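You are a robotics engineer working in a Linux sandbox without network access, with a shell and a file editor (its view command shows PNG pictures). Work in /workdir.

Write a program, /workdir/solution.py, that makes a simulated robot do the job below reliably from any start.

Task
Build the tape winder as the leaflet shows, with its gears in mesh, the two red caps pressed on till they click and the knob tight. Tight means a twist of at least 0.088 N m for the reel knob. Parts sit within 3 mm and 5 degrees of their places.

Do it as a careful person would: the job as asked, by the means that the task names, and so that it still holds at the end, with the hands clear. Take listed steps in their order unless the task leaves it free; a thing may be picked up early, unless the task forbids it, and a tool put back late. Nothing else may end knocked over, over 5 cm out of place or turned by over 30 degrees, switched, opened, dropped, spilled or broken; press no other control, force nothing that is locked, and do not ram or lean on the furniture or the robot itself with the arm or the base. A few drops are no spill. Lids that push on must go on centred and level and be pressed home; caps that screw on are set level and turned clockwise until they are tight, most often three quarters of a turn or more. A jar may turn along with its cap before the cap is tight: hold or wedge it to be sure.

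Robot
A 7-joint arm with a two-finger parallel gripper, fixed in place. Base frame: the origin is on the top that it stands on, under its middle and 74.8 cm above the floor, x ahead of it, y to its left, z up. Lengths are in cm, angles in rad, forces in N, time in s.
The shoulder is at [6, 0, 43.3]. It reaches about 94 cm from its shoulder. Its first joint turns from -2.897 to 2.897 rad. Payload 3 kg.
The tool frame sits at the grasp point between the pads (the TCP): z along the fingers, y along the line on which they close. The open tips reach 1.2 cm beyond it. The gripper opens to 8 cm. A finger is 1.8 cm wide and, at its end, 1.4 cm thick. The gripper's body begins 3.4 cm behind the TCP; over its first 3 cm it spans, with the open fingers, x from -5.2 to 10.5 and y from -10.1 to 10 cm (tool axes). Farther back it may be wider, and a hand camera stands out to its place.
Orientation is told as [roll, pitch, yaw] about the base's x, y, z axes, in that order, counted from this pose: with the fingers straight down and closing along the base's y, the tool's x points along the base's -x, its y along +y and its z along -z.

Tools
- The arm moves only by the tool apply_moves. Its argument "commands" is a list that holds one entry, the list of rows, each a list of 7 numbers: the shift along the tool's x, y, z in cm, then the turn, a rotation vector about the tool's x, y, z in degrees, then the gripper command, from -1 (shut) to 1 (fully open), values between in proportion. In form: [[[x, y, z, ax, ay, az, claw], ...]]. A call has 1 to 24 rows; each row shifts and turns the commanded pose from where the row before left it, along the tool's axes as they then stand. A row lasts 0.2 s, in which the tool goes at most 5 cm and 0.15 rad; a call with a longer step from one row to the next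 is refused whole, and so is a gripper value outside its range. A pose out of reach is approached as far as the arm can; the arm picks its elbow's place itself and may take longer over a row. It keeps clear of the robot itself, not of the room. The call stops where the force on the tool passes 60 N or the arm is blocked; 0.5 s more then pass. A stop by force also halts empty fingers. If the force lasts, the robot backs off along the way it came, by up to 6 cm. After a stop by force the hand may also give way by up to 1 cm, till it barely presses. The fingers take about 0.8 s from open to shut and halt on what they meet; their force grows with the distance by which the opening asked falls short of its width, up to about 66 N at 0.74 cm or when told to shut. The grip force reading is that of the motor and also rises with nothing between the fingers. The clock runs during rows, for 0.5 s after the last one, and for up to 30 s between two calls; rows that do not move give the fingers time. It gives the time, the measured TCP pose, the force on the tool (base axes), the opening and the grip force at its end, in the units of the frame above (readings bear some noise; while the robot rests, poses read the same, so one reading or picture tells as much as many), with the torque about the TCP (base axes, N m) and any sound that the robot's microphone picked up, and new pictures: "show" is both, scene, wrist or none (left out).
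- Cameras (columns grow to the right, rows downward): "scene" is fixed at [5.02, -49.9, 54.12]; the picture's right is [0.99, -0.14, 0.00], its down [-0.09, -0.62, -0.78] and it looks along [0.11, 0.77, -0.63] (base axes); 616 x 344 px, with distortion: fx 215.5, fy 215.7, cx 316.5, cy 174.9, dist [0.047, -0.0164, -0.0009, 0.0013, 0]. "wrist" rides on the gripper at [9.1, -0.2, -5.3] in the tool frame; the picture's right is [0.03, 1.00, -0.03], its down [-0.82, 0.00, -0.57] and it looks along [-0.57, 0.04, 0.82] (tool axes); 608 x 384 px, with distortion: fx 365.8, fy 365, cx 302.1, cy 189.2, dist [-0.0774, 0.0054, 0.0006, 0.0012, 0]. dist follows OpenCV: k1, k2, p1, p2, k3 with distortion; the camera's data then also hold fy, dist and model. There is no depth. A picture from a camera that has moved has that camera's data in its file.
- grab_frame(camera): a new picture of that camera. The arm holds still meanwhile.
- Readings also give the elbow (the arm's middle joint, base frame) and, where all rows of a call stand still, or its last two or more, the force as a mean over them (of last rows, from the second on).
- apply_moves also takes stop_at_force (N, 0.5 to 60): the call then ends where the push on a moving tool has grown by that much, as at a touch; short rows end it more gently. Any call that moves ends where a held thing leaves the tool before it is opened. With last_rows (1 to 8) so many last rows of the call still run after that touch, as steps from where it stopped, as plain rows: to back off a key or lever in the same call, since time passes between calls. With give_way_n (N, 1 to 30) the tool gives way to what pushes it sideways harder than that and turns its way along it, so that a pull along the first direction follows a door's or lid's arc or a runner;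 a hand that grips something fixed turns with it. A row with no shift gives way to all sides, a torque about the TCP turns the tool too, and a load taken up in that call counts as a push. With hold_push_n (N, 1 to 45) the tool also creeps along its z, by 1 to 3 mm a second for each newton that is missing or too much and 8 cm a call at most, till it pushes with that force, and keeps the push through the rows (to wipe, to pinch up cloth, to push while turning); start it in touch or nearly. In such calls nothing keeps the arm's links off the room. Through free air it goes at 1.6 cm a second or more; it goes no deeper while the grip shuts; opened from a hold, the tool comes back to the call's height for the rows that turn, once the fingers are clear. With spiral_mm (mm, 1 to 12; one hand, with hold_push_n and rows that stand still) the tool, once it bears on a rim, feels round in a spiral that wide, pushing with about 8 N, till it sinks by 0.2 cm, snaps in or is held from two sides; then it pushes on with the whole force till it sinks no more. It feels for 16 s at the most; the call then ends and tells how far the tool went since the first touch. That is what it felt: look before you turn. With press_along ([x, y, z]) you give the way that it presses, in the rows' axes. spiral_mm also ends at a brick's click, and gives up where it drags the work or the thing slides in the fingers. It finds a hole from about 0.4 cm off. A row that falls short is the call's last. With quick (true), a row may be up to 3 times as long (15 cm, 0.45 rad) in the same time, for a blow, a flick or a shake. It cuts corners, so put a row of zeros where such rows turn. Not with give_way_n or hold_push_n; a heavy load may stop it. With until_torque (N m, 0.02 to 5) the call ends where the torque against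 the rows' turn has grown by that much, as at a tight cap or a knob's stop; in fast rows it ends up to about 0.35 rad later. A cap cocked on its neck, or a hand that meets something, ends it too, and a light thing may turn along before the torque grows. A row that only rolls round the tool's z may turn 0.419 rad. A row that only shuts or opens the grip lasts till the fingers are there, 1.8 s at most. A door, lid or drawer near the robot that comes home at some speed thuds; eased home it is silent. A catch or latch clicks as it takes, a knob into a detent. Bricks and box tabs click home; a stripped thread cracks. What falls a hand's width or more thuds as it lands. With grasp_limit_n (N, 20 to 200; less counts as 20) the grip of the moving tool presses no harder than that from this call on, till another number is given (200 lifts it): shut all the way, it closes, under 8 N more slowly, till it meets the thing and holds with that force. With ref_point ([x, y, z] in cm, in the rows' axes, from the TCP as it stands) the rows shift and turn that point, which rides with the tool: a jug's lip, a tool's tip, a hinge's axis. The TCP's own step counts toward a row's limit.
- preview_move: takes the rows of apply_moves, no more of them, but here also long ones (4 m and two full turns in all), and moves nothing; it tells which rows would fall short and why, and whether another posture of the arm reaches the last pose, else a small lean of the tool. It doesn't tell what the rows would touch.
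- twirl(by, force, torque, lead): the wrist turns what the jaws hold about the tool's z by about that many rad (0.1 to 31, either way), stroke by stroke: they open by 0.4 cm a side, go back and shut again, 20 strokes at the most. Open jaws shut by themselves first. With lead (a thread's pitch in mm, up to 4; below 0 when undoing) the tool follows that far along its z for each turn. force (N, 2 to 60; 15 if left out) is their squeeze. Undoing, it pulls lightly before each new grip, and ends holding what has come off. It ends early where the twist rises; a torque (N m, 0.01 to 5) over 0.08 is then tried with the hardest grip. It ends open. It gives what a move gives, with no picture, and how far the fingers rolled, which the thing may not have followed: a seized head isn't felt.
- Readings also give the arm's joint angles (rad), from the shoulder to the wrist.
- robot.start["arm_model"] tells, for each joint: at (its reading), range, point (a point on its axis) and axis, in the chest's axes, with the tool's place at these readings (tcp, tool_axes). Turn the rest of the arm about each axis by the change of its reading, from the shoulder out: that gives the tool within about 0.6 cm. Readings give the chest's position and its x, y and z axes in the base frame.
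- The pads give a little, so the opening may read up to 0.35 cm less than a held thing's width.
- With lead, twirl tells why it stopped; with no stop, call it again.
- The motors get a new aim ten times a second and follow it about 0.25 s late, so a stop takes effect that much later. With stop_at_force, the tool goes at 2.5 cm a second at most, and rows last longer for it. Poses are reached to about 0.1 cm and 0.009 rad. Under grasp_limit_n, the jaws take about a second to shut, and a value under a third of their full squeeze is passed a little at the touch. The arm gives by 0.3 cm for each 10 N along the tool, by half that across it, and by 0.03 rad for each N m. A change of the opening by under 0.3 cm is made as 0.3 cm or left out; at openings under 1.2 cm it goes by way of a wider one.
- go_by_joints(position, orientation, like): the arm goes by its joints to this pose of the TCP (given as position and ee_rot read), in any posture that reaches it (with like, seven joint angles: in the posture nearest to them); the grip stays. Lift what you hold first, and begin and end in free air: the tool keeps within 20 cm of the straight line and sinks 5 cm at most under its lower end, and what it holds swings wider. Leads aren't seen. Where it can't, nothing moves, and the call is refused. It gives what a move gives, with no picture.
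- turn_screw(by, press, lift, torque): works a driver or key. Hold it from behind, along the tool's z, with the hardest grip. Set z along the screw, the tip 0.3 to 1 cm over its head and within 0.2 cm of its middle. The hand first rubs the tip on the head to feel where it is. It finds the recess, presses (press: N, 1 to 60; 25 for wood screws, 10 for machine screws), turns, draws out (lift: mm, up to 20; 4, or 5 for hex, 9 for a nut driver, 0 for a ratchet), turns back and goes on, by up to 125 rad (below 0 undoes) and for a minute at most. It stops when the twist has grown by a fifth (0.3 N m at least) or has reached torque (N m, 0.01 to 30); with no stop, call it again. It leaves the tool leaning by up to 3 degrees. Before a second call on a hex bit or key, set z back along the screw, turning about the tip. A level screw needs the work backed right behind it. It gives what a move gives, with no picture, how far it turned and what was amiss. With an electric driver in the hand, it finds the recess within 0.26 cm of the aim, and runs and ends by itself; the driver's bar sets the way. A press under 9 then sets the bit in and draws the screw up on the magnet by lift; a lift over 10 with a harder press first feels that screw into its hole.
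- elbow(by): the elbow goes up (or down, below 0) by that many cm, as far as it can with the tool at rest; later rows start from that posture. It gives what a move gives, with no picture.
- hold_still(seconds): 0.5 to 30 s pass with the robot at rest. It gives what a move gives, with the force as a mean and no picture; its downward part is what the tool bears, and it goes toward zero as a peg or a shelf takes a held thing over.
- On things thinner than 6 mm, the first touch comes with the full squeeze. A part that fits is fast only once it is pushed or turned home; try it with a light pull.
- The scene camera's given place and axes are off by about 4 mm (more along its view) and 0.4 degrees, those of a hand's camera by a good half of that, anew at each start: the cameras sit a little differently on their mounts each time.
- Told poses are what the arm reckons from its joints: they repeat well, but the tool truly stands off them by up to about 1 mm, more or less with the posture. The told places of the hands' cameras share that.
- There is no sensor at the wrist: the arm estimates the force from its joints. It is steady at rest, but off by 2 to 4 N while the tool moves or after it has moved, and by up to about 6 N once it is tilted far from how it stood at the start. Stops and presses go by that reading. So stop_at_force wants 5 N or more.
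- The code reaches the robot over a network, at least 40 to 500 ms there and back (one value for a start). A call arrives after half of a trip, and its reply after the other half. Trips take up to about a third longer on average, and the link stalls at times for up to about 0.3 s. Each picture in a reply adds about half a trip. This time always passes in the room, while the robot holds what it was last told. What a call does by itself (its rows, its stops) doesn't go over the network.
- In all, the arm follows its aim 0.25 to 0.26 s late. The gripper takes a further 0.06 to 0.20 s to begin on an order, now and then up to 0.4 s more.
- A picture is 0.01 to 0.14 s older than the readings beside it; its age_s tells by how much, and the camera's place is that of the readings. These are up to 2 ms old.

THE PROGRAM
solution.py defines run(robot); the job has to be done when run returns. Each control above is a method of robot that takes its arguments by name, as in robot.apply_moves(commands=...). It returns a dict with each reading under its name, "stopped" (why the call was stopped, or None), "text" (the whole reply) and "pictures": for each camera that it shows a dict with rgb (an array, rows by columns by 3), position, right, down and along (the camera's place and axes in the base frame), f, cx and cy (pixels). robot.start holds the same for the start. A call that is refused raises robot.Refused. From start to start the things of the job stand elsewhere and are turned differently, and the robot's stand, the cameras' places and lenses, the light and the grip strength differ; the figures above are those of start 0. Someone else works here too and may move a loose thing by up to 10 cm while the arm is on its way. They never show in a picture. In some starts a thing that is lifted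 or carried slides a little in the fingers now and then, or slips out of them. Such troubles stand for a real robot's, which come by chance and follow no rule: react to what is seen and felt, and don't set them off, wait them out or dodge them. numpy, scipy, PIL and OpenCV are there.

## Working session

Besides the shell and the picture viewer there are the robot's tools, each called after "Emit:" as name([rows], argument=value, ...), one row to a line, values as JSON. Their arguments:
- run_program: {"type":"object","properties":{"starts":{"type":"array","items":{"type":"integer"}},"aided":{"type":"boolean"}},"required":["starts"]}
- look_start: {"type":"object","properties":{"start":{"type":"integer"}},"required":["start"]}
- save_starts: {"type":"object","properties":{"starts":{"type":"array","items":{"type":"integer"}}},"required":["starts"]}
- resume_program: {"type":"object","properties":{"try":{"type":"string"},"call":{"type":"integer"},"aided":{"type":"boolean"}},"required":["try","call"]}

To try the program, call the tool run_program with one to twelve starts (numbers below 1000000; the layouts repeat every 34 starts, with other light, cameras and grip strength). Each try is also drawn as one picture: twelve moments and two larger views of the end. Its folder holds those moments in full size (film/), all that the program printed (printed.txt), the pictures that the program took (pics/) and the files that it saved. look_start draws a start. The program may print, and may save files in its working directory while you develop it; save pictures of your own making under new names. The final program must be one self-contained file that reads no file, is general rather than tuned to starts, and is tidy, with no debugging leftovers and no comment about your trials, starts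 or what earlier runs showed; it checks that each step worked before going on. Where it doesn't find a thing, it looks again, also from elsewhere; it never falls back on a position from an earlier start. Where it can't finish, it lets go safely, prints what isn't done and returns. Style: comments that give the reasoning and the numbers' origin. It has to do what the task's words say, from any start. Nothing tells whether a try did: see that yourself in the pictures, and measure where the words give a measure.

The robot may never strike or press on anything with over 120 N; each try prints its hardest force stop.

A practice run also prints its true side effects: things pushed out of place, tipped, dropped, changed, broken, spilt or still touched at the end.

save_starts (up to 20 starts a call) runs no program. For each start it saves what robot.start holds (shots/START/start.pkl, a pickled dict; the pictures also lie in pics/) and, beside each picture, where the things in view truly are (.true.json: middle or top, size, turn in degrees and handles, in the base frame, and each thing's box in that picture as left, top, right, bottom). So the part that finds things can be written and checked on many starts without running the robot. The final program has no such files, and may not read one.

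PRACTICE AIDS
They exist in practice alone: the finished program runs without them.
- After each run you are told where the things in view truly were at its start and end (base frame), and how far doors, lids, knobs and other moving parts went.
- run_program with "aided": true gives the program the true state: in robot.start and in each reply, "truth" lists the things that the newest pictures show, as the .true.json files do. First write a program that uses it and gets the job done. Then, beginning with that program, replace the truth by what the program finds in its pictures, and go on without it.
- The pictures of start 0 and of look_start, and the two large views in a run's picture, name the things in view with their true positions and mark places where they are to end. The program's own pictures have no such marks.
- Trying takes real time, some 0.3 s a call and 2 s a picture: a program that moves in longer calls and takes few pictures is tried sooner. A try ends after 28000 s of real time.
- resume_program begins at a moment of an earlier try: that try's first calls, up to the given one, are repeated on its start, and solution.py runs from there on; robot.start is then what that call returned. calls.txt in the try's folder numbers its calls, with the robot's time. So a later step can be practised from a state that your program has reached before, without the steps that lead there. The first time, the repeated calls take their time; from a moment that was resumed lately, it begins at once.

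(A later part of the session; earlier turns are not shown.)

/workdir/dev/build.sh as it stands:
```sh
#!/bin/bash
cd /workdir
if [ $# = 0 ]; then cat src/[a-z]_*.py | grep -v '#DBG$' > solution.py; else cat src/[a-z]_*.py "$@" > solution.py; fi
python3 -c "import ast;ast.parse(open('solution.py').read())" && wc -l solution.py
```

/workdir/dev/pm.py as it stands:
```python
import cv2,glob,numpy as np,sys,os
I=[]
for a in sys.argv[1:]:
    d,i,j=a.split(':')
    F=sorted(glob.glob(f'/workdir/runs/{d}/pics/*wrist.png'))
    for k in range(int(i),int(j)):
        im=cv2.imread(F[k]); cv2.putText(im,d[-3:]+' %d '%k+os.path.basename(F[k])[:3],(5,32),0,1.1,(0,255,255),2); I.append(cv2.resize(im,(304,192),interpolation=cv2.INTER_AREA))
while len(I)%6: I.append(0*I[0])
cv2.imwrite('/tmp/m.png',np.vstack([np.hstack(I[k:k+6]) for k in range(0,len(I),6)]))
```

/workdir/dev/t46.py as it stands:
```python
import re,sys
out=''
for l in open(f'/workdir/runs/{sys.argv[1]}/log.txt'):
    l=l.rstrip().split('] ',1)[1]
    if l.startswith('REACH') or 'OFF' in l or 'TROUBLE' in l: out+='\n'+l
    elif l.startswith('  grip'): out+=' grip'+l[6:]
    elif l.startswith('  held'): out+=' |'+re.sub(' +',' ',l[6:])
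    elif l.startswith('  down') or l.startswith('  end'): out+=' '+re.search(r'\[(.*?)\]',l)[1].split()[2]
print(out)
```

Emit:
resume_program(try="031_start123", call=190)

```text
start 123: the program ran to its end; ended at 585 s after 166 calls; force stops 0; side effects: the hand isn't clear of winder roller; picture: runs/039_start123/film.png
truly, at the start (base frame, cm): large gear middle [27.7, -24.2, 2.2], turned 121.0 degrees; idler gear middle [20.6, -15.7, 1.0], turned 59.0 degrees; reel gear middle [48.2, -56.6, 2.5], turned 75.0 degrees; crank middle [14.5, -40.0, 2.3], turned -71.0 degrees; lower flange middle [27.8, -54.7, 1.4], turned 39.0 degrees; label tape coil middle [50.1, -68.5, 0.3], turned -177.0 degrees; upper flange middle [30.7, -66.1, 1.2], turned 18.0 degrees; guide roller middle [19.5, -24.0, 1.6], turned -74.0 degrees; spindle cap middle [17.2, -31.1, 1.1], turned 44.0 degrees; spindle cap middle [23.8, -41.3, 1.1], turned 111.0 degrees; reel knob middle [24.0, -48.8, 1.2], turned -54.0 degrees; leaflet middle [57.8, -28.5, 12.5], turned -51.0 degrees; winder base middle [33.4, -39.2, 4.4], turned -59.0 degrees; work board middle [29.2, -41.8, 0.1], turned -59.0 degrees
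truly, at the end (base frame, cm): large gear middle [30.2, -33.9, 3.8], turned 122.0 degrees; idler gear middle [32.3, -37.3, 2.6], turned -164.0 degrees; reel gear middle [33.9, -39.9, 4.1], turned 32.0 degrees; crank middle [14.5, -40.0, 2.3], turned -71.0 degrees; lower flange middle [27.8, -54.7, 1.4], turned 39.0 degrees; label tape coil middle [50.1, -68.5, 0.3], turned -177.0 degrees; upper flange middle [30.7, -66.1, 1.2], turned 18.0 degrees; guide roller middle [42.1, -57.2, 1.6], turned -114.0 degrees; spindle cap middle [17.2, -31.1, 1.1], turned 44.0 degrees; spindle cap middle [32.3, -37.3, 3.8], turned 51.0 degrees; reel knob middle [24.0, -48.8, 1.2], turned -54.0 degrees; winder base middle [33.4, -39.1, 4.4], turned -58.0 degrees; work board middle [29.2, -41.8, 0.1], turned -59.0 degrees; leaflet middle [57.8, -28.5, 12.5], turned -51.0 degrees; orange t-shirt middle [61.5, -83.0, 1.8], its own corners (two of the hem, then the upper outer ends) [[58.4, -87.6, -0.1], [61.5, -82.3, -0.2], [67.5, -86.6, -0.3], [51.7, -75.4, -0.2]], the middle of its top edge [63.5, -77.6, -0.2], 22% lying open
```

```bash
cd /workdir && python3 dev/t46.py 039_start123; python3 dev/pm.py 036_start420:19:55
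```

```text
REACH 2.250 grip [-0.04 -0.01 -0.06] -0.011 37.200 | 0.524 [-0.07 -0.01 0. ] [ 0.02 0.5 -0.03] 2.190
 OFF (0.2, 0) -0.01 -0.01 | 0.508 [ 0.02 -0.01 -0.03] [ 0.02 -0.58 -0.01] 2.160
 OFF (-0.2, 0) -0.05 -0.05 | 0.525 [-0.05 0.02 -0.02] [-0.07 -0.04 0.01] 2.160
 OFF (0, 0.2) 2.75 0.18 0.18 | 0.498 [ 0.01 -0.02 0.02] [ 0.07 -0.09 -0.01] 2.160
 OFF (0, -0.2) 0.04 0.04 | 0.509 [0.03 0.02 0.01] [-0.01 -0.25 -0.01] 2.160
REACH 2.250 grip [-0.03  0.01 -0.11] -0.121 32.100 | 0.540 [-0.07 -0.02 0.03] [ 0.03 0.45 -0.02] 2.080
 OFF (0.2, 0) 0.02 0.02 | 0.546 [-0.04 0.02 -0.03] [-0.02 0.74 0.04] 2.080
 OFF (-0.2, 0) 2.02 0.01 0.01 | 0.490 [0.03 0.01 0.05] [ 0.03 -1.45 0.01] 2.080
 OFF (0, 0.2) -0.07 -0.07 | 0.525 [-0.08 -0.06 -0.11] [0.04 0.07 0.02] 2.080
 OFF (0, -0.2) 0.07 0.07 | 0.550 [0.06 0.03 0.03] [ 0.04 -0.2 0.02] 2.080
```

View /tmp/m.png

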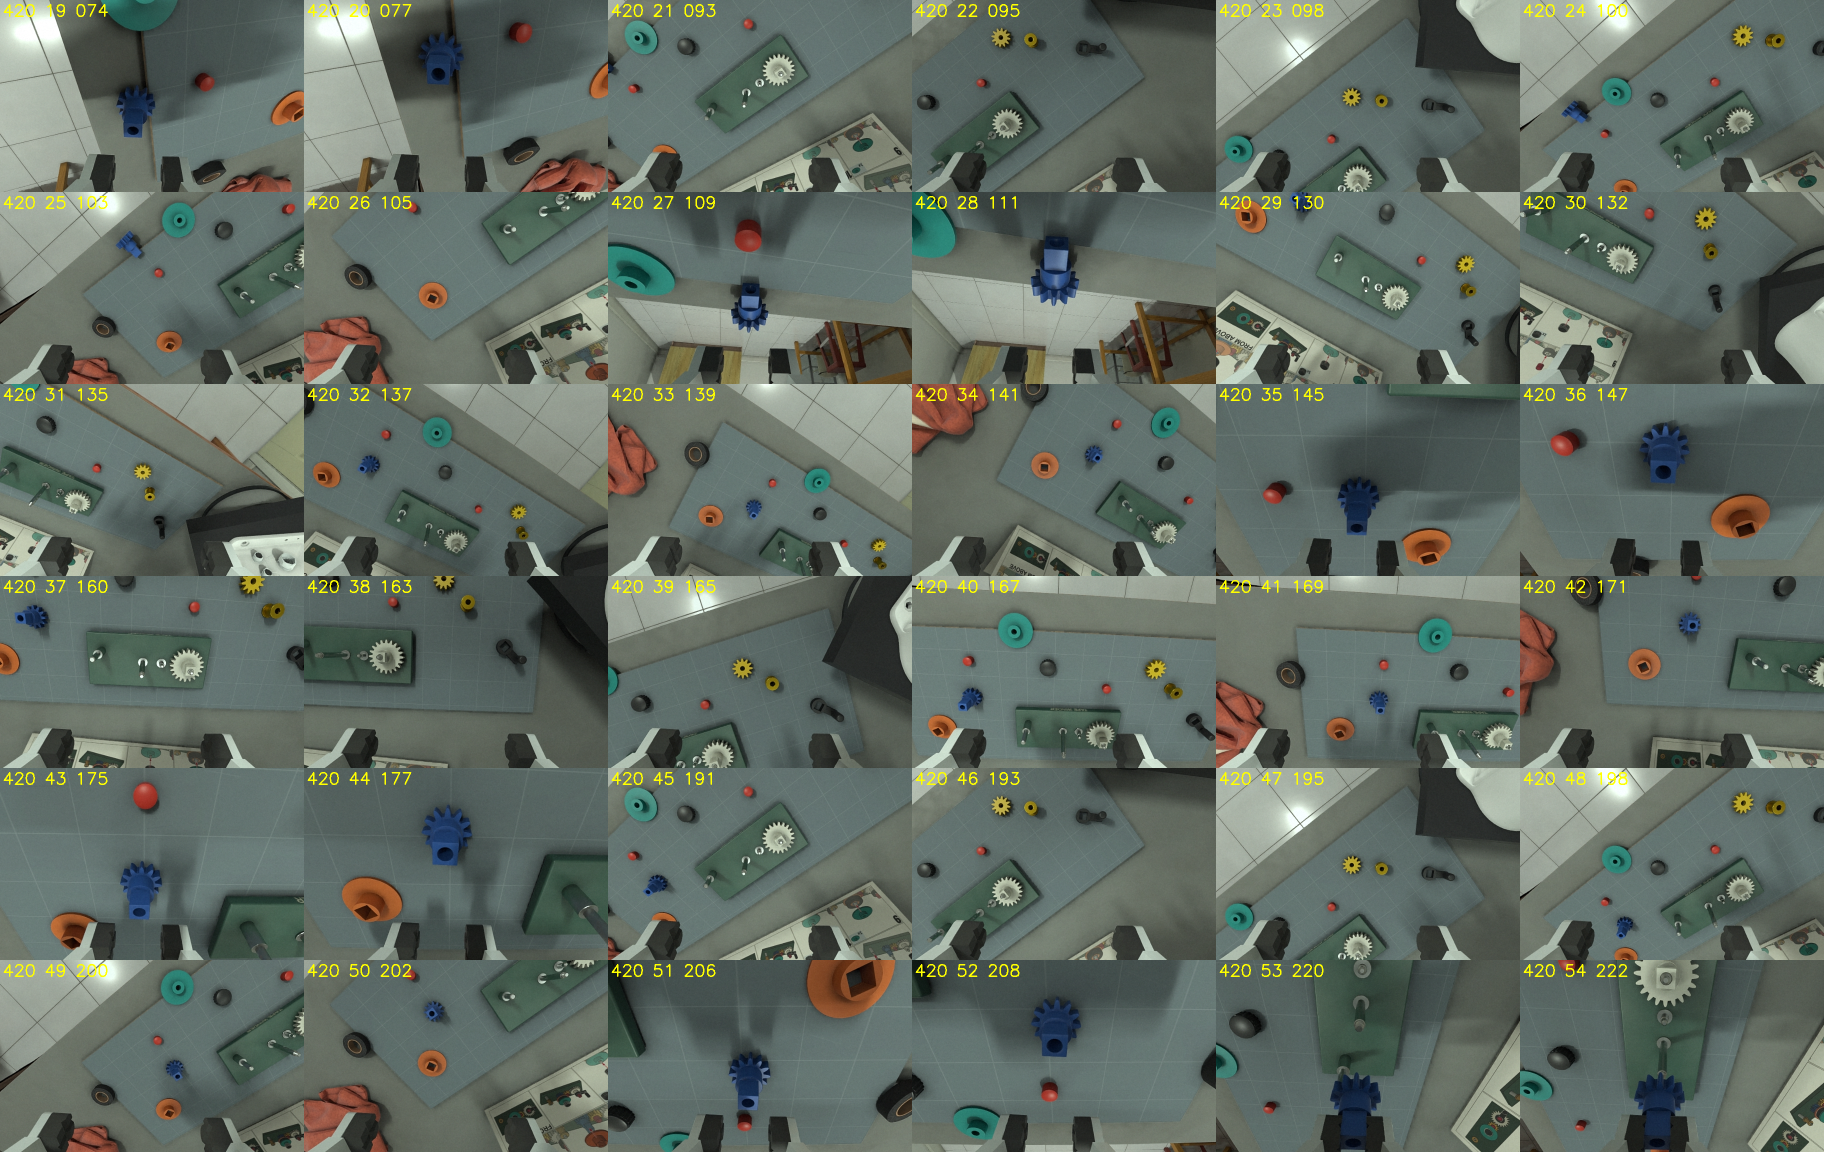

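```bash
cd /workdir && dev/build.sh && python3 dev/unused.py; wc -l solution.py; diff solution.py dev/solution_036.py; grep -n "DBG" solution.py | head; python3 -c "import ast;ast.parse(open('solution.py').read());print('ok')"
```

```text
1786 solution.py
unused def run
1786 solution.py
394d393
< # The roller's waist is about as long as a pad, which would wedge in it; so the pads cover its upper rim.
397c396
<               [Grip(2.2, 0.18, reach=2.25)], two_faced=True)
---
>               [Grip(2.2, 0.18, reach=2.0)], two_faced=True)     # held by its lower rim alone, it rolls
ok
```

Emit:
run_program(starts=[482,496,508,489,500,492,491,513,519,531,537,543])

```text
start 482: the program ran to its end; ended at 955 s after 483 calls; force stops 0; side effects: none; picture: runs/040_start482/film.png
truly, at the start (base frame, cm): large gear middle [37.2, 17.5, 2.4], turned -179.0 degrees; idler gear middle [38.1, 1.4, 1.1], turned 78.0 degrees; reel gear middle [68.8, 11.9, 2.7], turned 21.0 degrees; crank middle [30.6, 7.9, 2.5], turned 179.0 degrees; lower flange middle [84.0, 26.0, 1.3], turned 93.0 degrees; label tape coil middle [51.7, -3.2, 1.3], turned 7.0 degrees; upper flange middle [76.3, -0.2, 1.2], turned 54.0 degrees; guide roller middle [67.7, -4.7, 0.9], turned -149.0 degrees; spindle cap middle [25.8, 18.1, 1.2], turned 130.0 degrees; spindle cap middle [50.9, 2.4, 1.2], turned -100.0 degrees; reel knob middle [48.9, 6.1, 1.3], turned 49.0 degrees; leaflet middle [59.2, 43.5, 12.5], turned -10.0 degrees; work board middle [53.0, 51.4, 66.9], turned 1.0 degrees; winder base middle [53.8, 15.1, 4.7], turned 1.0 degrees
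truly, at the end (base frame, cm): large gear middle [47.2, 15.0, 4.1], turned -179.0 degrees; idler gear middle [51.6, 15.0, 2.8], turned -103.0 degrees; crank middle [45.9, 14.9, 6.8], turned 1.0 degrees; lower flange middle [54.9, 15.1, 5.8], turned 91.0 degrees; label tape coil middle [54.9, 15.1, 5.9], turned -8.0 degrees; upper flange middle [54.9, 15.1, 7.4], turned 39.0 degrees; guide roller middle [62.1, 13.5, 5.8], turned 121.0 degrees; spindle cap middle [47.2, 14.9, 6.7], turned 85.0 degrees; reel knob middle [54.9, 15.1, 9.0], turned 0.0 degrees; winder base middle [53.9, 15.1, 4.7], turned 1.0 degrees; work board middle [54.0, 10.4, 0.1], turned 1.0 degrees; leaflet middle [59.2, 43.5, 12.5], turned -10.0 degrees
The winder is built.

start 496: the program ran to its end; ended at 1081 s after 512 calls; force stops 0; side effects: none; picture: runs/040_start496/film.png
truly, at the start (base frame, cm): large gear middle [33.6, -6.7, 2.3], turned 174.0 degrees; idler gear middle [28.3, -21.6, 1.1], turned -12.0 degrees; reel gear middle [54.0, -32.8, 2.7], turned 21.0 degrees; crank middle [27.1, -1.8, 2.5], turned -76.0 degrees; lower flange middle [60.7, -30.0, 1.4], turned 27.0 degrees; label tape coil middle [74.7, -32.1, 0.9], turned 72.0 degrees; upper flange middle [67.7, -43.1, 0.9], turned -91.0 degrees; guide roller middle [45.7, -39.1, 1.7], turned 20.0 degrees; spindle cap middle [28.5, -32.0, 0.3], turned -64.0 degrees; spindle cap middle [30.9, -26.1, 1.2], turned -165.0 degrees; reel knob middle [37.6, -29.1, 1.3], turned 8.0 degrees; leaflet middle [62.3, 0.0, 12.2], turned -40.0 degrees; winder base middle [45.0, -18.3, 4.7], turned -37.0 degrees; work board middle [42.0, -22.2, 0.1], turned -37.0 degrees
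truly, at the end (base frame, cm): large gear middle [39.8, -14.4, 4.0], turned 142.0 degrees; idler gear middle [43.2, -17.0, 2.8], turned 156.0 degrees; reel gear middle [45.8, -19.0, 4.4], turned 53.0 degrees; crank middle [38.8, -13.6, 6.7], turned -38.0 degrees; lower flange middle [45.9, -18.9, 5.7], turned -37.0 degrees; label tape coil middle [45.9, -18.9, 5.8], turned 76.0 degrees; upper flange middle [45.8, -19.0, 7.3], turned -109.0 degrees; guide roller middle [50.4, -24.6, 5.7], turned 5.0 degrees; spindle cap middle [39.8, -14.4, 6.6], turned 26.0 degrees; spindle cap middle [43.2, -17.0, 4.0], turned 179.0 degrees; reel knob middle [45.8, -19.0, 8.8], turned -163.0 degrees; winder base middle [45.0, -18.4, 4.7], turned -37.0 degrees; work board middle [42.0, -22.3, 0.1], turned -37.0 degrees; leaflet middle [62.3, 0.0, 12.2], turned -40.0 degrees
The winder is built.

start 508: the program ran to its end; ended at 925 s after 504 calls; force stops 0; side effects: none; picture: runs/040_start508/film.png
truly, at the start (base frame, cm): large gear middle [23.7, -28.3, 2.5], turned 122.0 degrees; idler gear middle [12.0, -50.9, 1.2], turned -127.0 degrees; reel gear middle [38.7, -72.9, 2.8], turned 93.0 degrees; crank middle [14.5, -25.1, 2.6], turned -28.0 degrees; lower flange middle [33.4, -58.5, 1.6], turned 115.0 degrees; label tape coil middle [26.3, -68.4, 1.4], turned 148.0 degrees; upper flange middle [49.0, -66.8, 1.4], turned -123.0 degrees; guide roller middle [21.9, -61.9, 1.9], turned 44.0 degrees; spindle cap middle [11.7, -38.1, 1.3], turned -118.0 degrees; spindle cap middle [18.1, -52.7, 1.3], turned -77.0 degrees; reel knob middle [19.8, -44.6, 1.4], turned -90.0 degrees; winder base middle [29.7, -43.2, 4.9], turned -58.0 degrees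; work board middle [25.6, -45.7, 0.3], turned -58.0 degrees; leaflet middle [52.8, -37.6, 12.8], turned -58.0 degrees
truly, at the end (base frame, cm): large gear middle [26.1, -37.6, 4.2], turned 121.0 degrees; idler gear middle [28.5, -41.3, 2.9], turned 48.0 degrees; crank middle [25.4, -36.5, 6.9], turned -58.0 degrees; lower flange middle [30.2, -44.1, 5.9], turned 121.0 degrees; upper flange middle [30.2, -44.1, 7.5], turned -140.0 degrees; guide roller middle [32.6, -51.1, 5.9], turned 44.0 degrees; spindle cap middle [26.1, -37.6, 6.8], turned -103.0 degrees; spindle cap middle [28.5, -41.3, 4.2], turned 76.0 degrees; reel knob middle [30.2, -44.0, 9.1], turned -34.0 degrees; winder base middle [29.7, -43.2, 4.9], turned -58.0 degrees; work board middle [25.6, -45.8, 0.3], turned -58.0 degrees; leaflet middle [52.8, -37.6, 12.8], turned -58.0 degrees
The winder is built.

start 489: the program ran to its end; ended at 784 s after 439 calls; force stops 0; side effects: none; picture: runs/040_start489/film.png
truly, at the start (base frame, cm): large gear middle [30.7, 20.2, 1.9], turned 2.0 degrees; idler gear middle [39.2, 1.6, 0.6], turned 151.0 degrees; reel gear middle [48.3, 3.5, 2.2], turned 104.0 degrees; crank middle [27.3, 13.0, 2.0], turned 56.0 degrees; lower flange middle [74.5, 9.3, 1.0], turned -84.0 degrees; label tape coil middle [66.2, 22.2, 0.8], turned -16.0 degrees; upper flange middle [76.6, 30.4, 0.8], turned -89.0 degrees; guide roller middle [58.5, 8.5, 1.3], turned -95.0 degrees; spindle cap middle [33.3, 9.5, 0.7], turned 121.0 degrees; spindle cap middle [59.9, 12.8, 0.7], turned 13.0 degrees; reel knob middle [42.6, 12.4, 0.9], turned 134.0 degrees; leaflet middle [42.8, 50.2, 13.4], turned 6.0 degrees; winder base middle [49.7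, 22.6, 4.2], turned 10.0 degrees; work board middle [50.6, 17.9, -0.3], turned 10.0 degrees; work board middle [43.2, 58.3, 66.5], turned 10.0 degrees
truly, at the end (base frame, cm): large gear middle [43.4, 21.4, 3.6], turned -80.0 degrees; idler gear middle [47.6, 22.1, 2.3], turned -34.0 degrees; reel gear middle [50.8, 22.8, 3.9], turned 100.0 degrees; crank middle [42.1, 21.2, 6.2], turned 10.0 degrees; lower flange middle [50.8, 22.8, 5.2], turned -80.0 degrees; label tape coil middle [50.8, 22.8, 5.3], turned -47.0 degrees; upper flange middle [50.7, 22.8, 6.8], turned -118.0 degrees; guide roller middle [57.9, 22.4, 5.3], turned -111.0 degrees; spindle cap middle [43.4, 21.4, 6.1], turned 90.0 degrees; spindle cap middle [47.6, 22.2, 3.6], turned -32.0 degrees; reel knob middle [50.7, 22.7, 8.3], turned 93.0 degrees; winder base middle [49.8, 22.6, 4.2], turned 10.0 degrees; work board middle [50.6, 17.9, -0.3], turned 10.0 degrees; leaflet middle [42.8, 50.2, 13.4], turned 6.0 degrees
The winder is built.

start 500: the program ran to its end; ended at 938 s after 548 calls; force stops 0; side effects: none; picture: runs/040_start500/film.png
truly, at the start (base frame, cm): large gear middle [20.5, 30.5, 2.6], turned -31.0 degrees; idler gear middle [34.2, 21.3, 1.4], turned 149.0 degrees; reel gear middle [52.3, 51.9, 3.0], turned 2.0 degrees; crank middle [22.5, 22.3, 2.8], turned 4.0 degrees; lower flange middle [55.0, 58.8, 1.7], turned 30.0 degrees; label tape coil middle [65.4, 40.2, 1.5], turned -80.0 degrees; upper flange middle [45.9, 24.7, 1.5], turned 30.0 degrees; guide roller middle [57.1, 33.8, 2.0], turned 169.0 degrees; spindle cap middle [61.2, 45.9, 1.5], turned -13.0 degrees; spindle cap middle [37.6, 27.8, 1.5], turned -166.0 degrees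; reel knob middle [44.8, 34.7, 1.6], turned -9.0 degrees
truly, at the end (base frame, cm): large gear middle [34.3, 39.2, 4.4], turned 126.0 degrees; idler gear middle [37.9, 41.7, 3.1], turned -42.0 degrees; crank middle [33.2, 38.4, 7.0], turned 36.0 degrees; lower flange middle [40.6, 43.5, 6.0], turned 34.0 degrees; upper flange middle [40.6, 43.5, 7.6], turned 15.0 degrees; guide roller middle [47.5, 46.0, 6.1], turned 156.0 degrees; spindle cap middle [34.3, 39.2, 6.9], turned -42.0 degrees; spindle cap middle [37.9, 41.6, 4.3], turned -46.0 degrees; reel knob middle [40.6, 43.5, 9.2], turned -15.0 degrees; winder base middle [39.8, 42.9, 5.0], turned 34.0 degrees; work board middle [42.4, 39.0, 0.4], turned 34.0 degrees; leaflet middle [30.0, 69.6, 13.4], turned 51.0 degrees
reel gear: it slipped out of the fingers
crank: it slipped out of the fingers
tape coil: it has slipped between the fingers
The winder is built.

start 492: the program ran to its end; ended at 989 s after 552 calls; force stops 0; side effects: none; picture: runs/040_start492/film.png
truly, at the start (base frame, cm): large gear middle [24.3, 35.3, 2.2], turned -139.0 degrees; idler gear middle [46.0, 24.4, 0.9], turned -109.0 degrees; reel gear middle [58.2, 64.6, 2.5], turned -65.0 degrees; crank middle [21.7, 26.6, 2.3], turned -80.0 degrees; lower flange middle [56.3, 60.2, 1.3], turned -22.0 degrees; label tape coil middle [62.0, 41.1, 1.1], turned -20.0 degrees; upper flange middle [55.5, 48.9, 1.1], turned -150.0 degrees; guide roller middle [69.7, 48.8, 1.6], turned 29.0 degrees; spindle cap middle [50.2, 28.9, 1.0], turned -169.0 degrees; spindle cap middle [36.6, 30.2, 1.0], turned -14.0 degrees; reel knob middle [51.5, 39.0, 1.2], turned 129.0 degrees; work board middle [41.5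, 39.8, 0.0], turned 41.0 degrees; winder base middle [38.3, 43.5, 4.5], turned 41.0 degrees
truly, at the end (base frame, cm): large gear middle [33.4, 39.3, 3.9], turned -141.0 degrees; idler gear middle [36.6, 42.1, 2.6], turned 57.0 degrees; reel gear middle [39.1, 44.1, 4.2], turned -50.0 degrees; crank middle [32.4, 38.5, 6.5], turned 39.0 degrees; lower flange middle [39.1, 44.1, 5.5], turned -50.0 degrees; label tape coil middle [39.1, 44.1, 5.6], turned -35.0 degrees; upper flange middle [39.1, 44.1, 7.0], turned -160.0 degrees; guide roller middle [45.4, 47.4, 5.5], turned -13.0 degrees; spindle cap middle [33.4, 39.3, 6.3], turned -154.0 degrees; spindle cap middle [36.6, 42.1, 3.8], turned -30.0 degrees; reel knob middle [39.0, 44.1, 8.6], turned 6.0 degrees; winder base middle [38.3, 43.5, 4.5], turned 41.0 degrees; work board middle [41.5, 39.8, 0.0], turned 41.0 degrees; leaflet middle [18.6, 62.3, 12.9], turned 39.0 degrees
reel gear: it slipped out of the fingers
The winder is built.

start 491: the program ran to its end; ended at 779 s after 449 calls; force stops 0; side effects: none; picture: runs/040_start491/film.png
truly, at the start (base frame, cm): large gear middle [29.2, -10.1, 2.1], turned 139.0 degrees; idler gear middle [53.4, -37.0, 0.8], turned -109.0 degrees; reel gear middle [47.4, -46.7, 2.4], turned -55.0 degrees; crank middle [20.9, -13.4, 2.2], turned 105.0 degrees; lower flange middle [47.3, -58.1, 1.2], turned -3.0 degrees; label tape coil middle [57.9, -45.7, 1.0], turned -65.0 degrees; upper flange middle [69.5, -44.8, 1.0], turned 44.0 degrees; guide roller middle [18.3, -25.8, 1.5], turned 149.0 degrees; spindle cap middle [34.2, -44.9, 0.9], turned 161.0 degrees; spindle cap middle [26.4, -31.4, 0.9], turned 80.0 degrees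; reel knob middle [31.1, -35.6, 1.0], turned 38.0 degrees; work board middle [38.7, -31.4, -0.1], turned -49.0 degrees; winder base middle [42.3, -28.2, 4.4], turned -49.0 degrees
truly, at the end (base frame, cm): large gear middle [38.1, -23.4, 3.8], turned 132.0 degrees; idler gear middle [40.9, -26.5, 2.5], turned 86.0 degrees; reel gear middle [43.0, -28.9, 4.1], turned -49.0 degrees; crank middle [37.2, -22.4, 6.3], turned -48.0 degrees; lower flange middle [43.0, -28.9, 5.4], turned -49.0 degrees; label tape coil middle [43.0, -28.9, 5.5], turned -94.0 degrees; upper flange middle [43.0, -28.9, 6.9], turned 14.0 degrees; guide roller middle [46.4, -35.2, 5.4], turned 148.0 degrees; spindle cap middle [38.1, -23.3, 6.2], turned 161.0 degrees; spindle cap middle [40.9, -26.5, 3.7], turned 65.0 degrees; reel knob middle [43.0, -28.9, 8.4], turned 137.0 degrees; winder base middle [42.4, -28.2, 4.4], turned -48.0 degrees; work board middle [38.7, -31.4, -0.1], turned -49.0 degrees; leaflet middle [57.3, -12.3, 12.4], turned -50.0 degrees
The winder is built.

start 513: the program ran to its end; ended at 860 s after 471 calls; force stops 0; side effects: none; picture: runs/040_start513/film.png
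truly, at the start (base frame, cm): large gear middle [16.6, -26.4, 2.2], turned -59.0 degrees; idler gear middle [17.3, -57.2, 1.1], turned -155.0 degrees; reel gear middle [36.5, -52.7, 2.5], turned -167.0 degrees; crank middle [5.7, -37.6, 2.3], turned 145.0 degrees; lower flange middle [51.4, -60.2, 1.4], turned 115.0 degrees; label tape coil middle [48.2, -52.5, 1.1], turned -19.0 degrees; upper flange middle [21.2, -65.4, 1.1], turned -148.0 degrees; guide roller middle [40.3, -64.4, 1.7], turned -169.0 degrees; spindle cap middle [8.9, -48.1, 0.4], turned 7.0 degrees; spindle cap middle [22.9, -50.8, 1.2], turned -38.0 degrees; reel knob middle [15.1, -44.0, 1.3], turned 111.0 degrees; leaflet middle [52.0, -23.3, 13.8], turned -69.0 degrees; winder base middle [27.7, -39.3, 4.3], turned -57.0 degrees; work board middle [23.7, -41.8, 0.2], turned -57.0 degrees
truly, at the end (base frame, cm): large gear middle [24.6, -34.5, 3.7], turned -57.0 degrees; idler gear middle [26.7, -37.6, 2.6], turned 17.0 degrees; crank middle [24.0, -33.5, 6.0], turned -57.0 degrees; lower flange middle [28.1, -40.1, 5.2], turned 121.0 degrees; upper flange middle [28.2, -40.0, 6.5], turned -150.0 degrees; guide roller middle [30.3, -46.1, 5.2], turned 177.0 degrees; spindle cap middle [24.6, -34.5, 5.9], turned 98.0 degrees; spindle cap middle [26.6, -37.7, 3.7], turned -99.0 degrees; reel knob middle [28.2, -40.0, 7.9], turned -151.0 degrees; winder base middle [27.7, -39.3, 4.3], turned -57.0 degrees; work board middle [23.7, -41.9, 0.2], turned -57.0 degrees; leaflet middle [52.0, -23.3, 13.8], turned -69.0 degrees
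The winder is built.

start 519: the program ran to its end; ended at 980 s after 510 calls; force stops 0; side effects: none; picture: runs/040_start519/film.png
truly, at the start (base frame, cm): large gear middle [22.2, -18.8, 2.0], turned 44.0 degrees; idler gear middle [14.7, -41.2, 0.9], turned 158.0 degrees; reel gear middle [12.9, -35.5, 2.3], turned 152.0 degrees; crank middle [16.0, -19.9, 2.1], turned 13.0 degrees; lower flange middle [55.7, -53.3, 1.2], turned 117.0 degrees; label tape coil middle [51.6, -60.4, 0.2], turned -64.0 degrees; upper flange middle [32.8, -59.9, 1.0], turned 165.0 degrees; guide roller middle [9.9, -32.2, 1.5], turned -78.0 degrees; spindle cap middle [18.0, -48.8, 0.1], turned -30.0 degrees; spindle cap middle [17.6, -38.0, 1.0], turned -40.0 degrees; reel knob middle [28.9, -44.9, 1.1], turned -70.0 degrees; work board middle [27.9, -35.7, 0.0], turned -53.0 degrees; winder base middle [31.8, -32.7, 4.2], turned -53.0 degrees
truly, at the end (base frame, cm): large gear middle [28.2, -28.0, 3.6], turned -142.0 degrees; idler gear middle [30.5, -31.1, 2.4], turned 24.0 degrees; crank middle [27.4, -27.0, 6.0], turned -52.0 degrees; lower flange middle [32.3, -33.4, 5.1], turned 127.0 degrees; upper flange middle [32.3, -33.4, 6.5], turned 161.0 degrees; guide roller middle [34.9, -39.5, 5.1], turned -64.0 degrees; spindle cap middle [28.1, -27.9, 5.9], turned -26.0 degrees; reel knob middle [32.3, -33.4, 7.9], turned -58.0 degrees; winder base middle [31.7, -32.7, 4.2], turned -53.0 degrees; work board middle [27.9, -35.7, 0.0], turned -53.0 degrees; leaflet middle [52.4, -13.7, 12.5], turned -70.0 degrees
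The winder is built.

start 531: the program ran to its end; ended at 999 s after 543 calls; force stops 0; side effects: none; picture: runs/040_start531/film.png
truly, at the start (base frame, cm): large gear middle [27.7, -24.2, 2.2], turned 121.0 degrees; idler gear middle [20.6, -15.7, 1.0], turned 59.0 degrees; reel gear middle [48.2, -56.6, 2.5], turned 75.0 degrees; crank middle [14.5, -40.0, 2.3], turned -71.0 degrees; lower flange middle [27.8, -54.7, 1.4], turned 39.0 degrees; label tape coil middle [50.1, -68.5, 0.3], turned -177.0 degrees; upper flange middle [30.7, -66.1, 1.2], turned 18.0 degrees; guide roller middle [19.5, -24.0, 1.6], turned -74.0 degrees; spindle cap middle [17.2, -31.1, 1.1], turned 44.0 degrees; spindle cap middle [23.8, -41.3, 1.1], turned 111.0 degrees; reel knob middle [24.0, -48.8, 1.2], turned -54.0 degrees; work board middle [29.2, -41.8, 0.1], turned -59.0 degrees; winder base middle [33.4, -39.2, 4.4], turned -59.0 degrees
truly, at the end (base frame, cm): large gear middle [30.2, -34.0, 3.8], turned 121.0 degrees; idler gear middle [32.3, -37.4, 2.6], turned -164.0 degrees; crank middle [29.5, -32.9, 6.3], turned -59.0 degrees; lower flange middle [33.8, -40.0, 5.4], turned 33.0 degrees; upper flange middle [33.9, -40.0, 6.9], turned 19.0 degrees; guide roller middle [36.0, -46.5, 5.4], turned -103.0 degrees; spindle cap middle [30.2, -33.9, 6.2], turned 41.0 degrees; reel knob middle [33.9, -40.0, 8.3], turned 68.0 degrees; winder base middle [33.4, -39.2, 4.4], turned -59.0 degrees; work board middle [29.2, -41.8, 0.1], turned -59.0 degrees; leaflet middle [57.8, -28.5, 12.5], turned -51.0 degrees
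red cap: the fingers didn't close on it
The winder is built.

start 537: the program ran to its end; ended at 983 s after 512 calls; force stops 0; side effects: none; picture: runs/040_start537/film.png
truly, at the start (base frame, cm): large gear middle [31.1, 9.7, 1.5], turned -61.0 degrees; idler gear middle [44.2, -12.4, 0.4], turned 101.0 degrees; reel gear middle [69.8, -10.1, 1.8], turned -150.0 degrees; crank middle [31.6, 1.6, 1.6], turned 71.0 degrees; lower flange middle [70.2, -4.0, 0.7], turned -55.0 degrees; label tape coil middle [85.0, -11.1, 0.4], turned 163.0 degrees; upper flange middle [82.6, 2.3, 0.5], turned 68.0 degrees; guide roller middle [60.1, -12.8, 0.9], turned -141.0 degrees; spindle cap middle [71.8, 1.3, 0.5], turned -74.0 degrees; spindle cap middle [47.4, -2.5, 0.5], turned 117.0 degrees; reel knob middle [57.5, -2.5, 0.6], turned -107.0 degrees; leaflet middle [57.9, 33.4, 13.1], turned 9.0 degrees; winder base middle [53.7, 5.3, 3.6], turned -5.0 degrees; work board middle [56.6, 41.2, 66.2], turned -5.0 degrees; work board middle [53.3, 0.4, -0.5], turned -5.0 degrees
truly, at the end (base frame, cm): large gear middle [47.9, 5.9, 3.0], turned -95.0 degrees; idler gear middle [51.7, 5.6, 1.9], turned -81.0 degrees; crank middle [46.8, 6.0, 5.3], turned -5.0 degrees; lower flange middle [54.6, 5.3, 4.5], turned -96.0 degrees; label tape coil middle [54.6, 5.2, 4.6], turned -174.0 degrees; upper flange middle [54.6, 5.3, 5.9], turned 37.0 degrees; guide roller middle [60.6, 3.3, 4.5], turned -151.0 degrees; spindle cap middle [47.9, 5.9, 5.2], turned -117.0 degrees; spindle cap middle [51.7, 5.6, 3.0], turned 71.0 degrees; reel knob middle [54.6, 5.3, 7.2], turned 176.0 degrees; winder base middle [53.7, 5.4, 3.6], turned -5.0 degrees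; work board middle [53.3, 0.4, -0.5], turned -5.0 degrees; leaflet middle [57.9, 33.4, 13.1], turned 9.0 degrees
guide roller: the fingers didn't close on it
The winder is built.

start 543: the program ran to its end; ended at 1137 s after 532 calls; force stops 0; side effects: none; picture: runs/040_start543/film.png
truly, at the start (base frame, cm): large gear middle [29.0, 14.7, 2.2], turned 109.0 degrees; idler gear middle [31.6, 3.3, 0.9], turned -164.0 degrees; reel gear middle [75.3, -2.9, 2.5], turned -110.0 degrees; crank middle [42.5, -6.6, 2.3], turned -57.0 degrees; lower flange middle [76.7, 20.2, 1.3], turned -169.0 degrees; label tape coil middle [82.2, 10.5, 0.8], turned -172.0 degrees; upper flange middle [65.6, -5.0, 1.1], turned -14.0 degrees; guide roller middle [51.6, -6.5, 1.5], turned -3.0 degrees; spindle cap middle [32.9, -2.9, 1.0], turned -53.0 degrees; spindle cap middle [44.0, 2.7, 1.0], turned -132.0 degrees; reel knob middle [54.9, 1.7, 1.1], turned -140.0 degrees; leaflet middle [49.7, 39.4, 12.5], turned 2.0 degrees; winder base middle [48.5, 11.8, 4.4], turned -1.0 degrees; work board middle [48.4, 7.1, 0.0], turned -1.0 degrees
truly, at the end (base frame, cm): large gear middle [42.3, 11.9, 3.8], turned 89.0 degrees; idler gear middle [46.4, 11.8, 2.6], turned -16.0 degrees; reel gear middle [49.5, 11.8, 4.1], turned -89.0 degrees; crank middle [41.0, 11.9, 6.3], turned -1.0 degrees; lower flange middle [49.5, 11.8, 5.4], turned -179.0 degrees; label tape coil middle [49.5, 11.9, 5.5], turned 66.0 degrees; upper flange middle [49.5, 11.8, 6.9], turned -30.0 degrees; guide roller middle [56.3, 10.0, 5.4], turned -17.0 degrees; spindle cap middle [42.3, 11.9, 6.2], turned -68.0 degrees; spindle cap middle [46.4, 11.8, 3.8], turned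 -174.0 degrees; reel knob middle [49.5, 11.8, 8.4], turned -71.0 degrees; winder base middle [48.6, 11.8, 4.4], turned -1.0 degrees; work board middle [48.5, 7.1, 0.0], turned -1.0 degrees; leaflet middle [49.7, 39.4, 12.5], turned 2.0 degrees
large gear: it no longer lies where it was seen
large gear: the arm was stopped on its way
The winder is built.
```

```bash
cd /workdir && cat dev/pm.py && python3 - <<'E'
import glob
from PIL import Image, ImageDraw
ims=[]
for d in sorted(glob.glob('runs/040_start*')):
    p=sorted(glob.glob(d+'/pics/*wrist.png'))
    print(d,len(p),p[-2:])
    im=Image.open(p[-2]).convert('RGB')
    ImageDraw.Draw(im).text((5,5),d[-3:],fill=(255,255,0))
    ims.append(im)
W,H=ims[0].size
m=Image.new('RGB',(W*3,H*4))
for i,im in enumerate(ims): m.paste(im,((i%3)*W,(i//3)*H))
m.save('/tmp/m.png')
E
cat runs/040_start543/printed.txt; head -60 runs/040_start543/calls.txt | cut -c1-200
```

```text
import cv2,glob,numpy as np,sys,os
I=[]
for a in sys.argv[1:]:
    d,i,j=a.split(':')
    F=sorted(glob.glob(f'/workdir/runs/{d}/pics/*wrist.png'))
    for k in range(int(i),int(j)):
        im=cv2.imread(F[k]); cv2.putText(im,d[-3:]+' %d '%k+os.path.basename(F[k])[:3],(5,32),0,1.1,(0,255,255),2); I.append(cv2.resize(im,(304,192),interpolation=cv2.INTER_AREA))
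while len(I)%6: I.append(0*I[0])
cv2.imwrite('/tmp/m.png',np.vstack([np.hstack(I[k:k+6]) for k in range(0,len(I),6)]))
runs/040_start482 81 ['runs/040_start482/pics/534_wrist.png', 'runs/040_start482/pics/536_wrist.png']
runs/040_start489 79 ['runs/040_start489/pics/486_wrist.png', 'runs/040_start489/pics/488_wrist.png']
runs/040_start491 81 ['runs/040_start491/pics/496_wrist.png', 'runs/040_start491/pics/498_wrist.png']
runs/040_start492 97 ['runs/040_start492/pics/601_wrist.png', 'runs/040_start492/pics/603_wrist.png']
runs/040_start496 85 ['runs/040_start496/pics/565_wrist.png', 'runs/040_start496/pics/567_wrist.png']
runs/040_start500 105 ['runs/040_start500/pics/596_wrist.png', 'runs/040_start500/pics/598_wrist.png']
runs/040_start508 85 ['runs/040_start508/pics/554_wrist.png', 'runs/040_start508/pics/556_wrist.png']
runs/040_start513 81 ['runs/040_start513/pics/518_wrist.png', 'runs/040_start513/pics/520_wrist.png']
runs/040_start519 85 ['runs/040_start519/pics/560_wrist.png', 'runs/040_start519/pics/562_wrist.png']
runs/040_start531 93 ['runs/040_start531/pics/594_wrist.png', 'runs/040_start531/pics/596_wrist.png']
runs/040_start537 91 ['runs/040_start537/pics/562_wrist.png', 'runs/040_start537/pics/564_wrist.png']
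runs/040_start543 97 ['runs/040_start543/pics/581_wrist.png', 'runs/040_start543/pics/583_wrist.png']
large gear: it no longer lies where it was seen
large gear: the arm was stopped on its way
The winder is built.
1 3.1 s apply_moves
2 4.4 s apply_moves
3 7.4 s go_by_joints
4 7.7 s grab_frame
5 10.2 s go_by_joints
6 10.6 s grab_frame
7 12.7 s go_by_joints
8 13.0 s grab_frame
9 15.7 s go_by_joints
10 16.0 s grab_frame
11 18.9 s go_by_joints
12 19.2 s grab_frame
13 21.9 s apply_moves
14 22.3 s grab_frame
15 25.4 s go_by_joints
16 25.7 s grab_frame
17 28.9 s go_by_joints
18 29.4 s grab_frame
19 33.0 s go_by_joints
20 33.4 s grab_frame
21 36.0 s go_by_joints
22 36.4 s grab_frame
23 39.0 s go_by_joints
24 39.4 s grab_frame
25 42.4 s go_by_joints
26 42.8 s grab_frame
27 61.6 s apply_moves
28 65.2 s go_by_joints
29 65.6 s grab_frame
30 67.2 s apply_moves
31 67.5 s grab_frame
32 81.0 s apply_moves
33 82.5 s apply_moves
34 84.2 s apply_moves
35 87.4 s go_by_joints
36 87.8 s grab_frame
37 90.3 s go_by_joints
38 90.6 s grab_frame
39 93.2 s apply_moves
40 93.6 s grab_frame
41 96.0 s go_by_joints
42 96.4 s grab_frame
43 99.2 s go_by_joints
44 99.6 s grab_frame
45 102.3 s apply_moves
46 102.7 s grab_frame
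47 120.4 s apply_moves
48 126.8 s apply_moves
49 132.4 s apply_moves
50 138.0 s apply_moves
51 143.7 s apply_moves
52 149.4 s apply_moves
53 155.1 s apply_moves
54 156.2 s apply_moves
55 157.8 s apply_moves
56 158.8 s apply_moves
57 160.7 s apply_moves
58 163.4 s go_by_joints
59 163.8 s grab_frame
60 166.2 s go_by_joints
```

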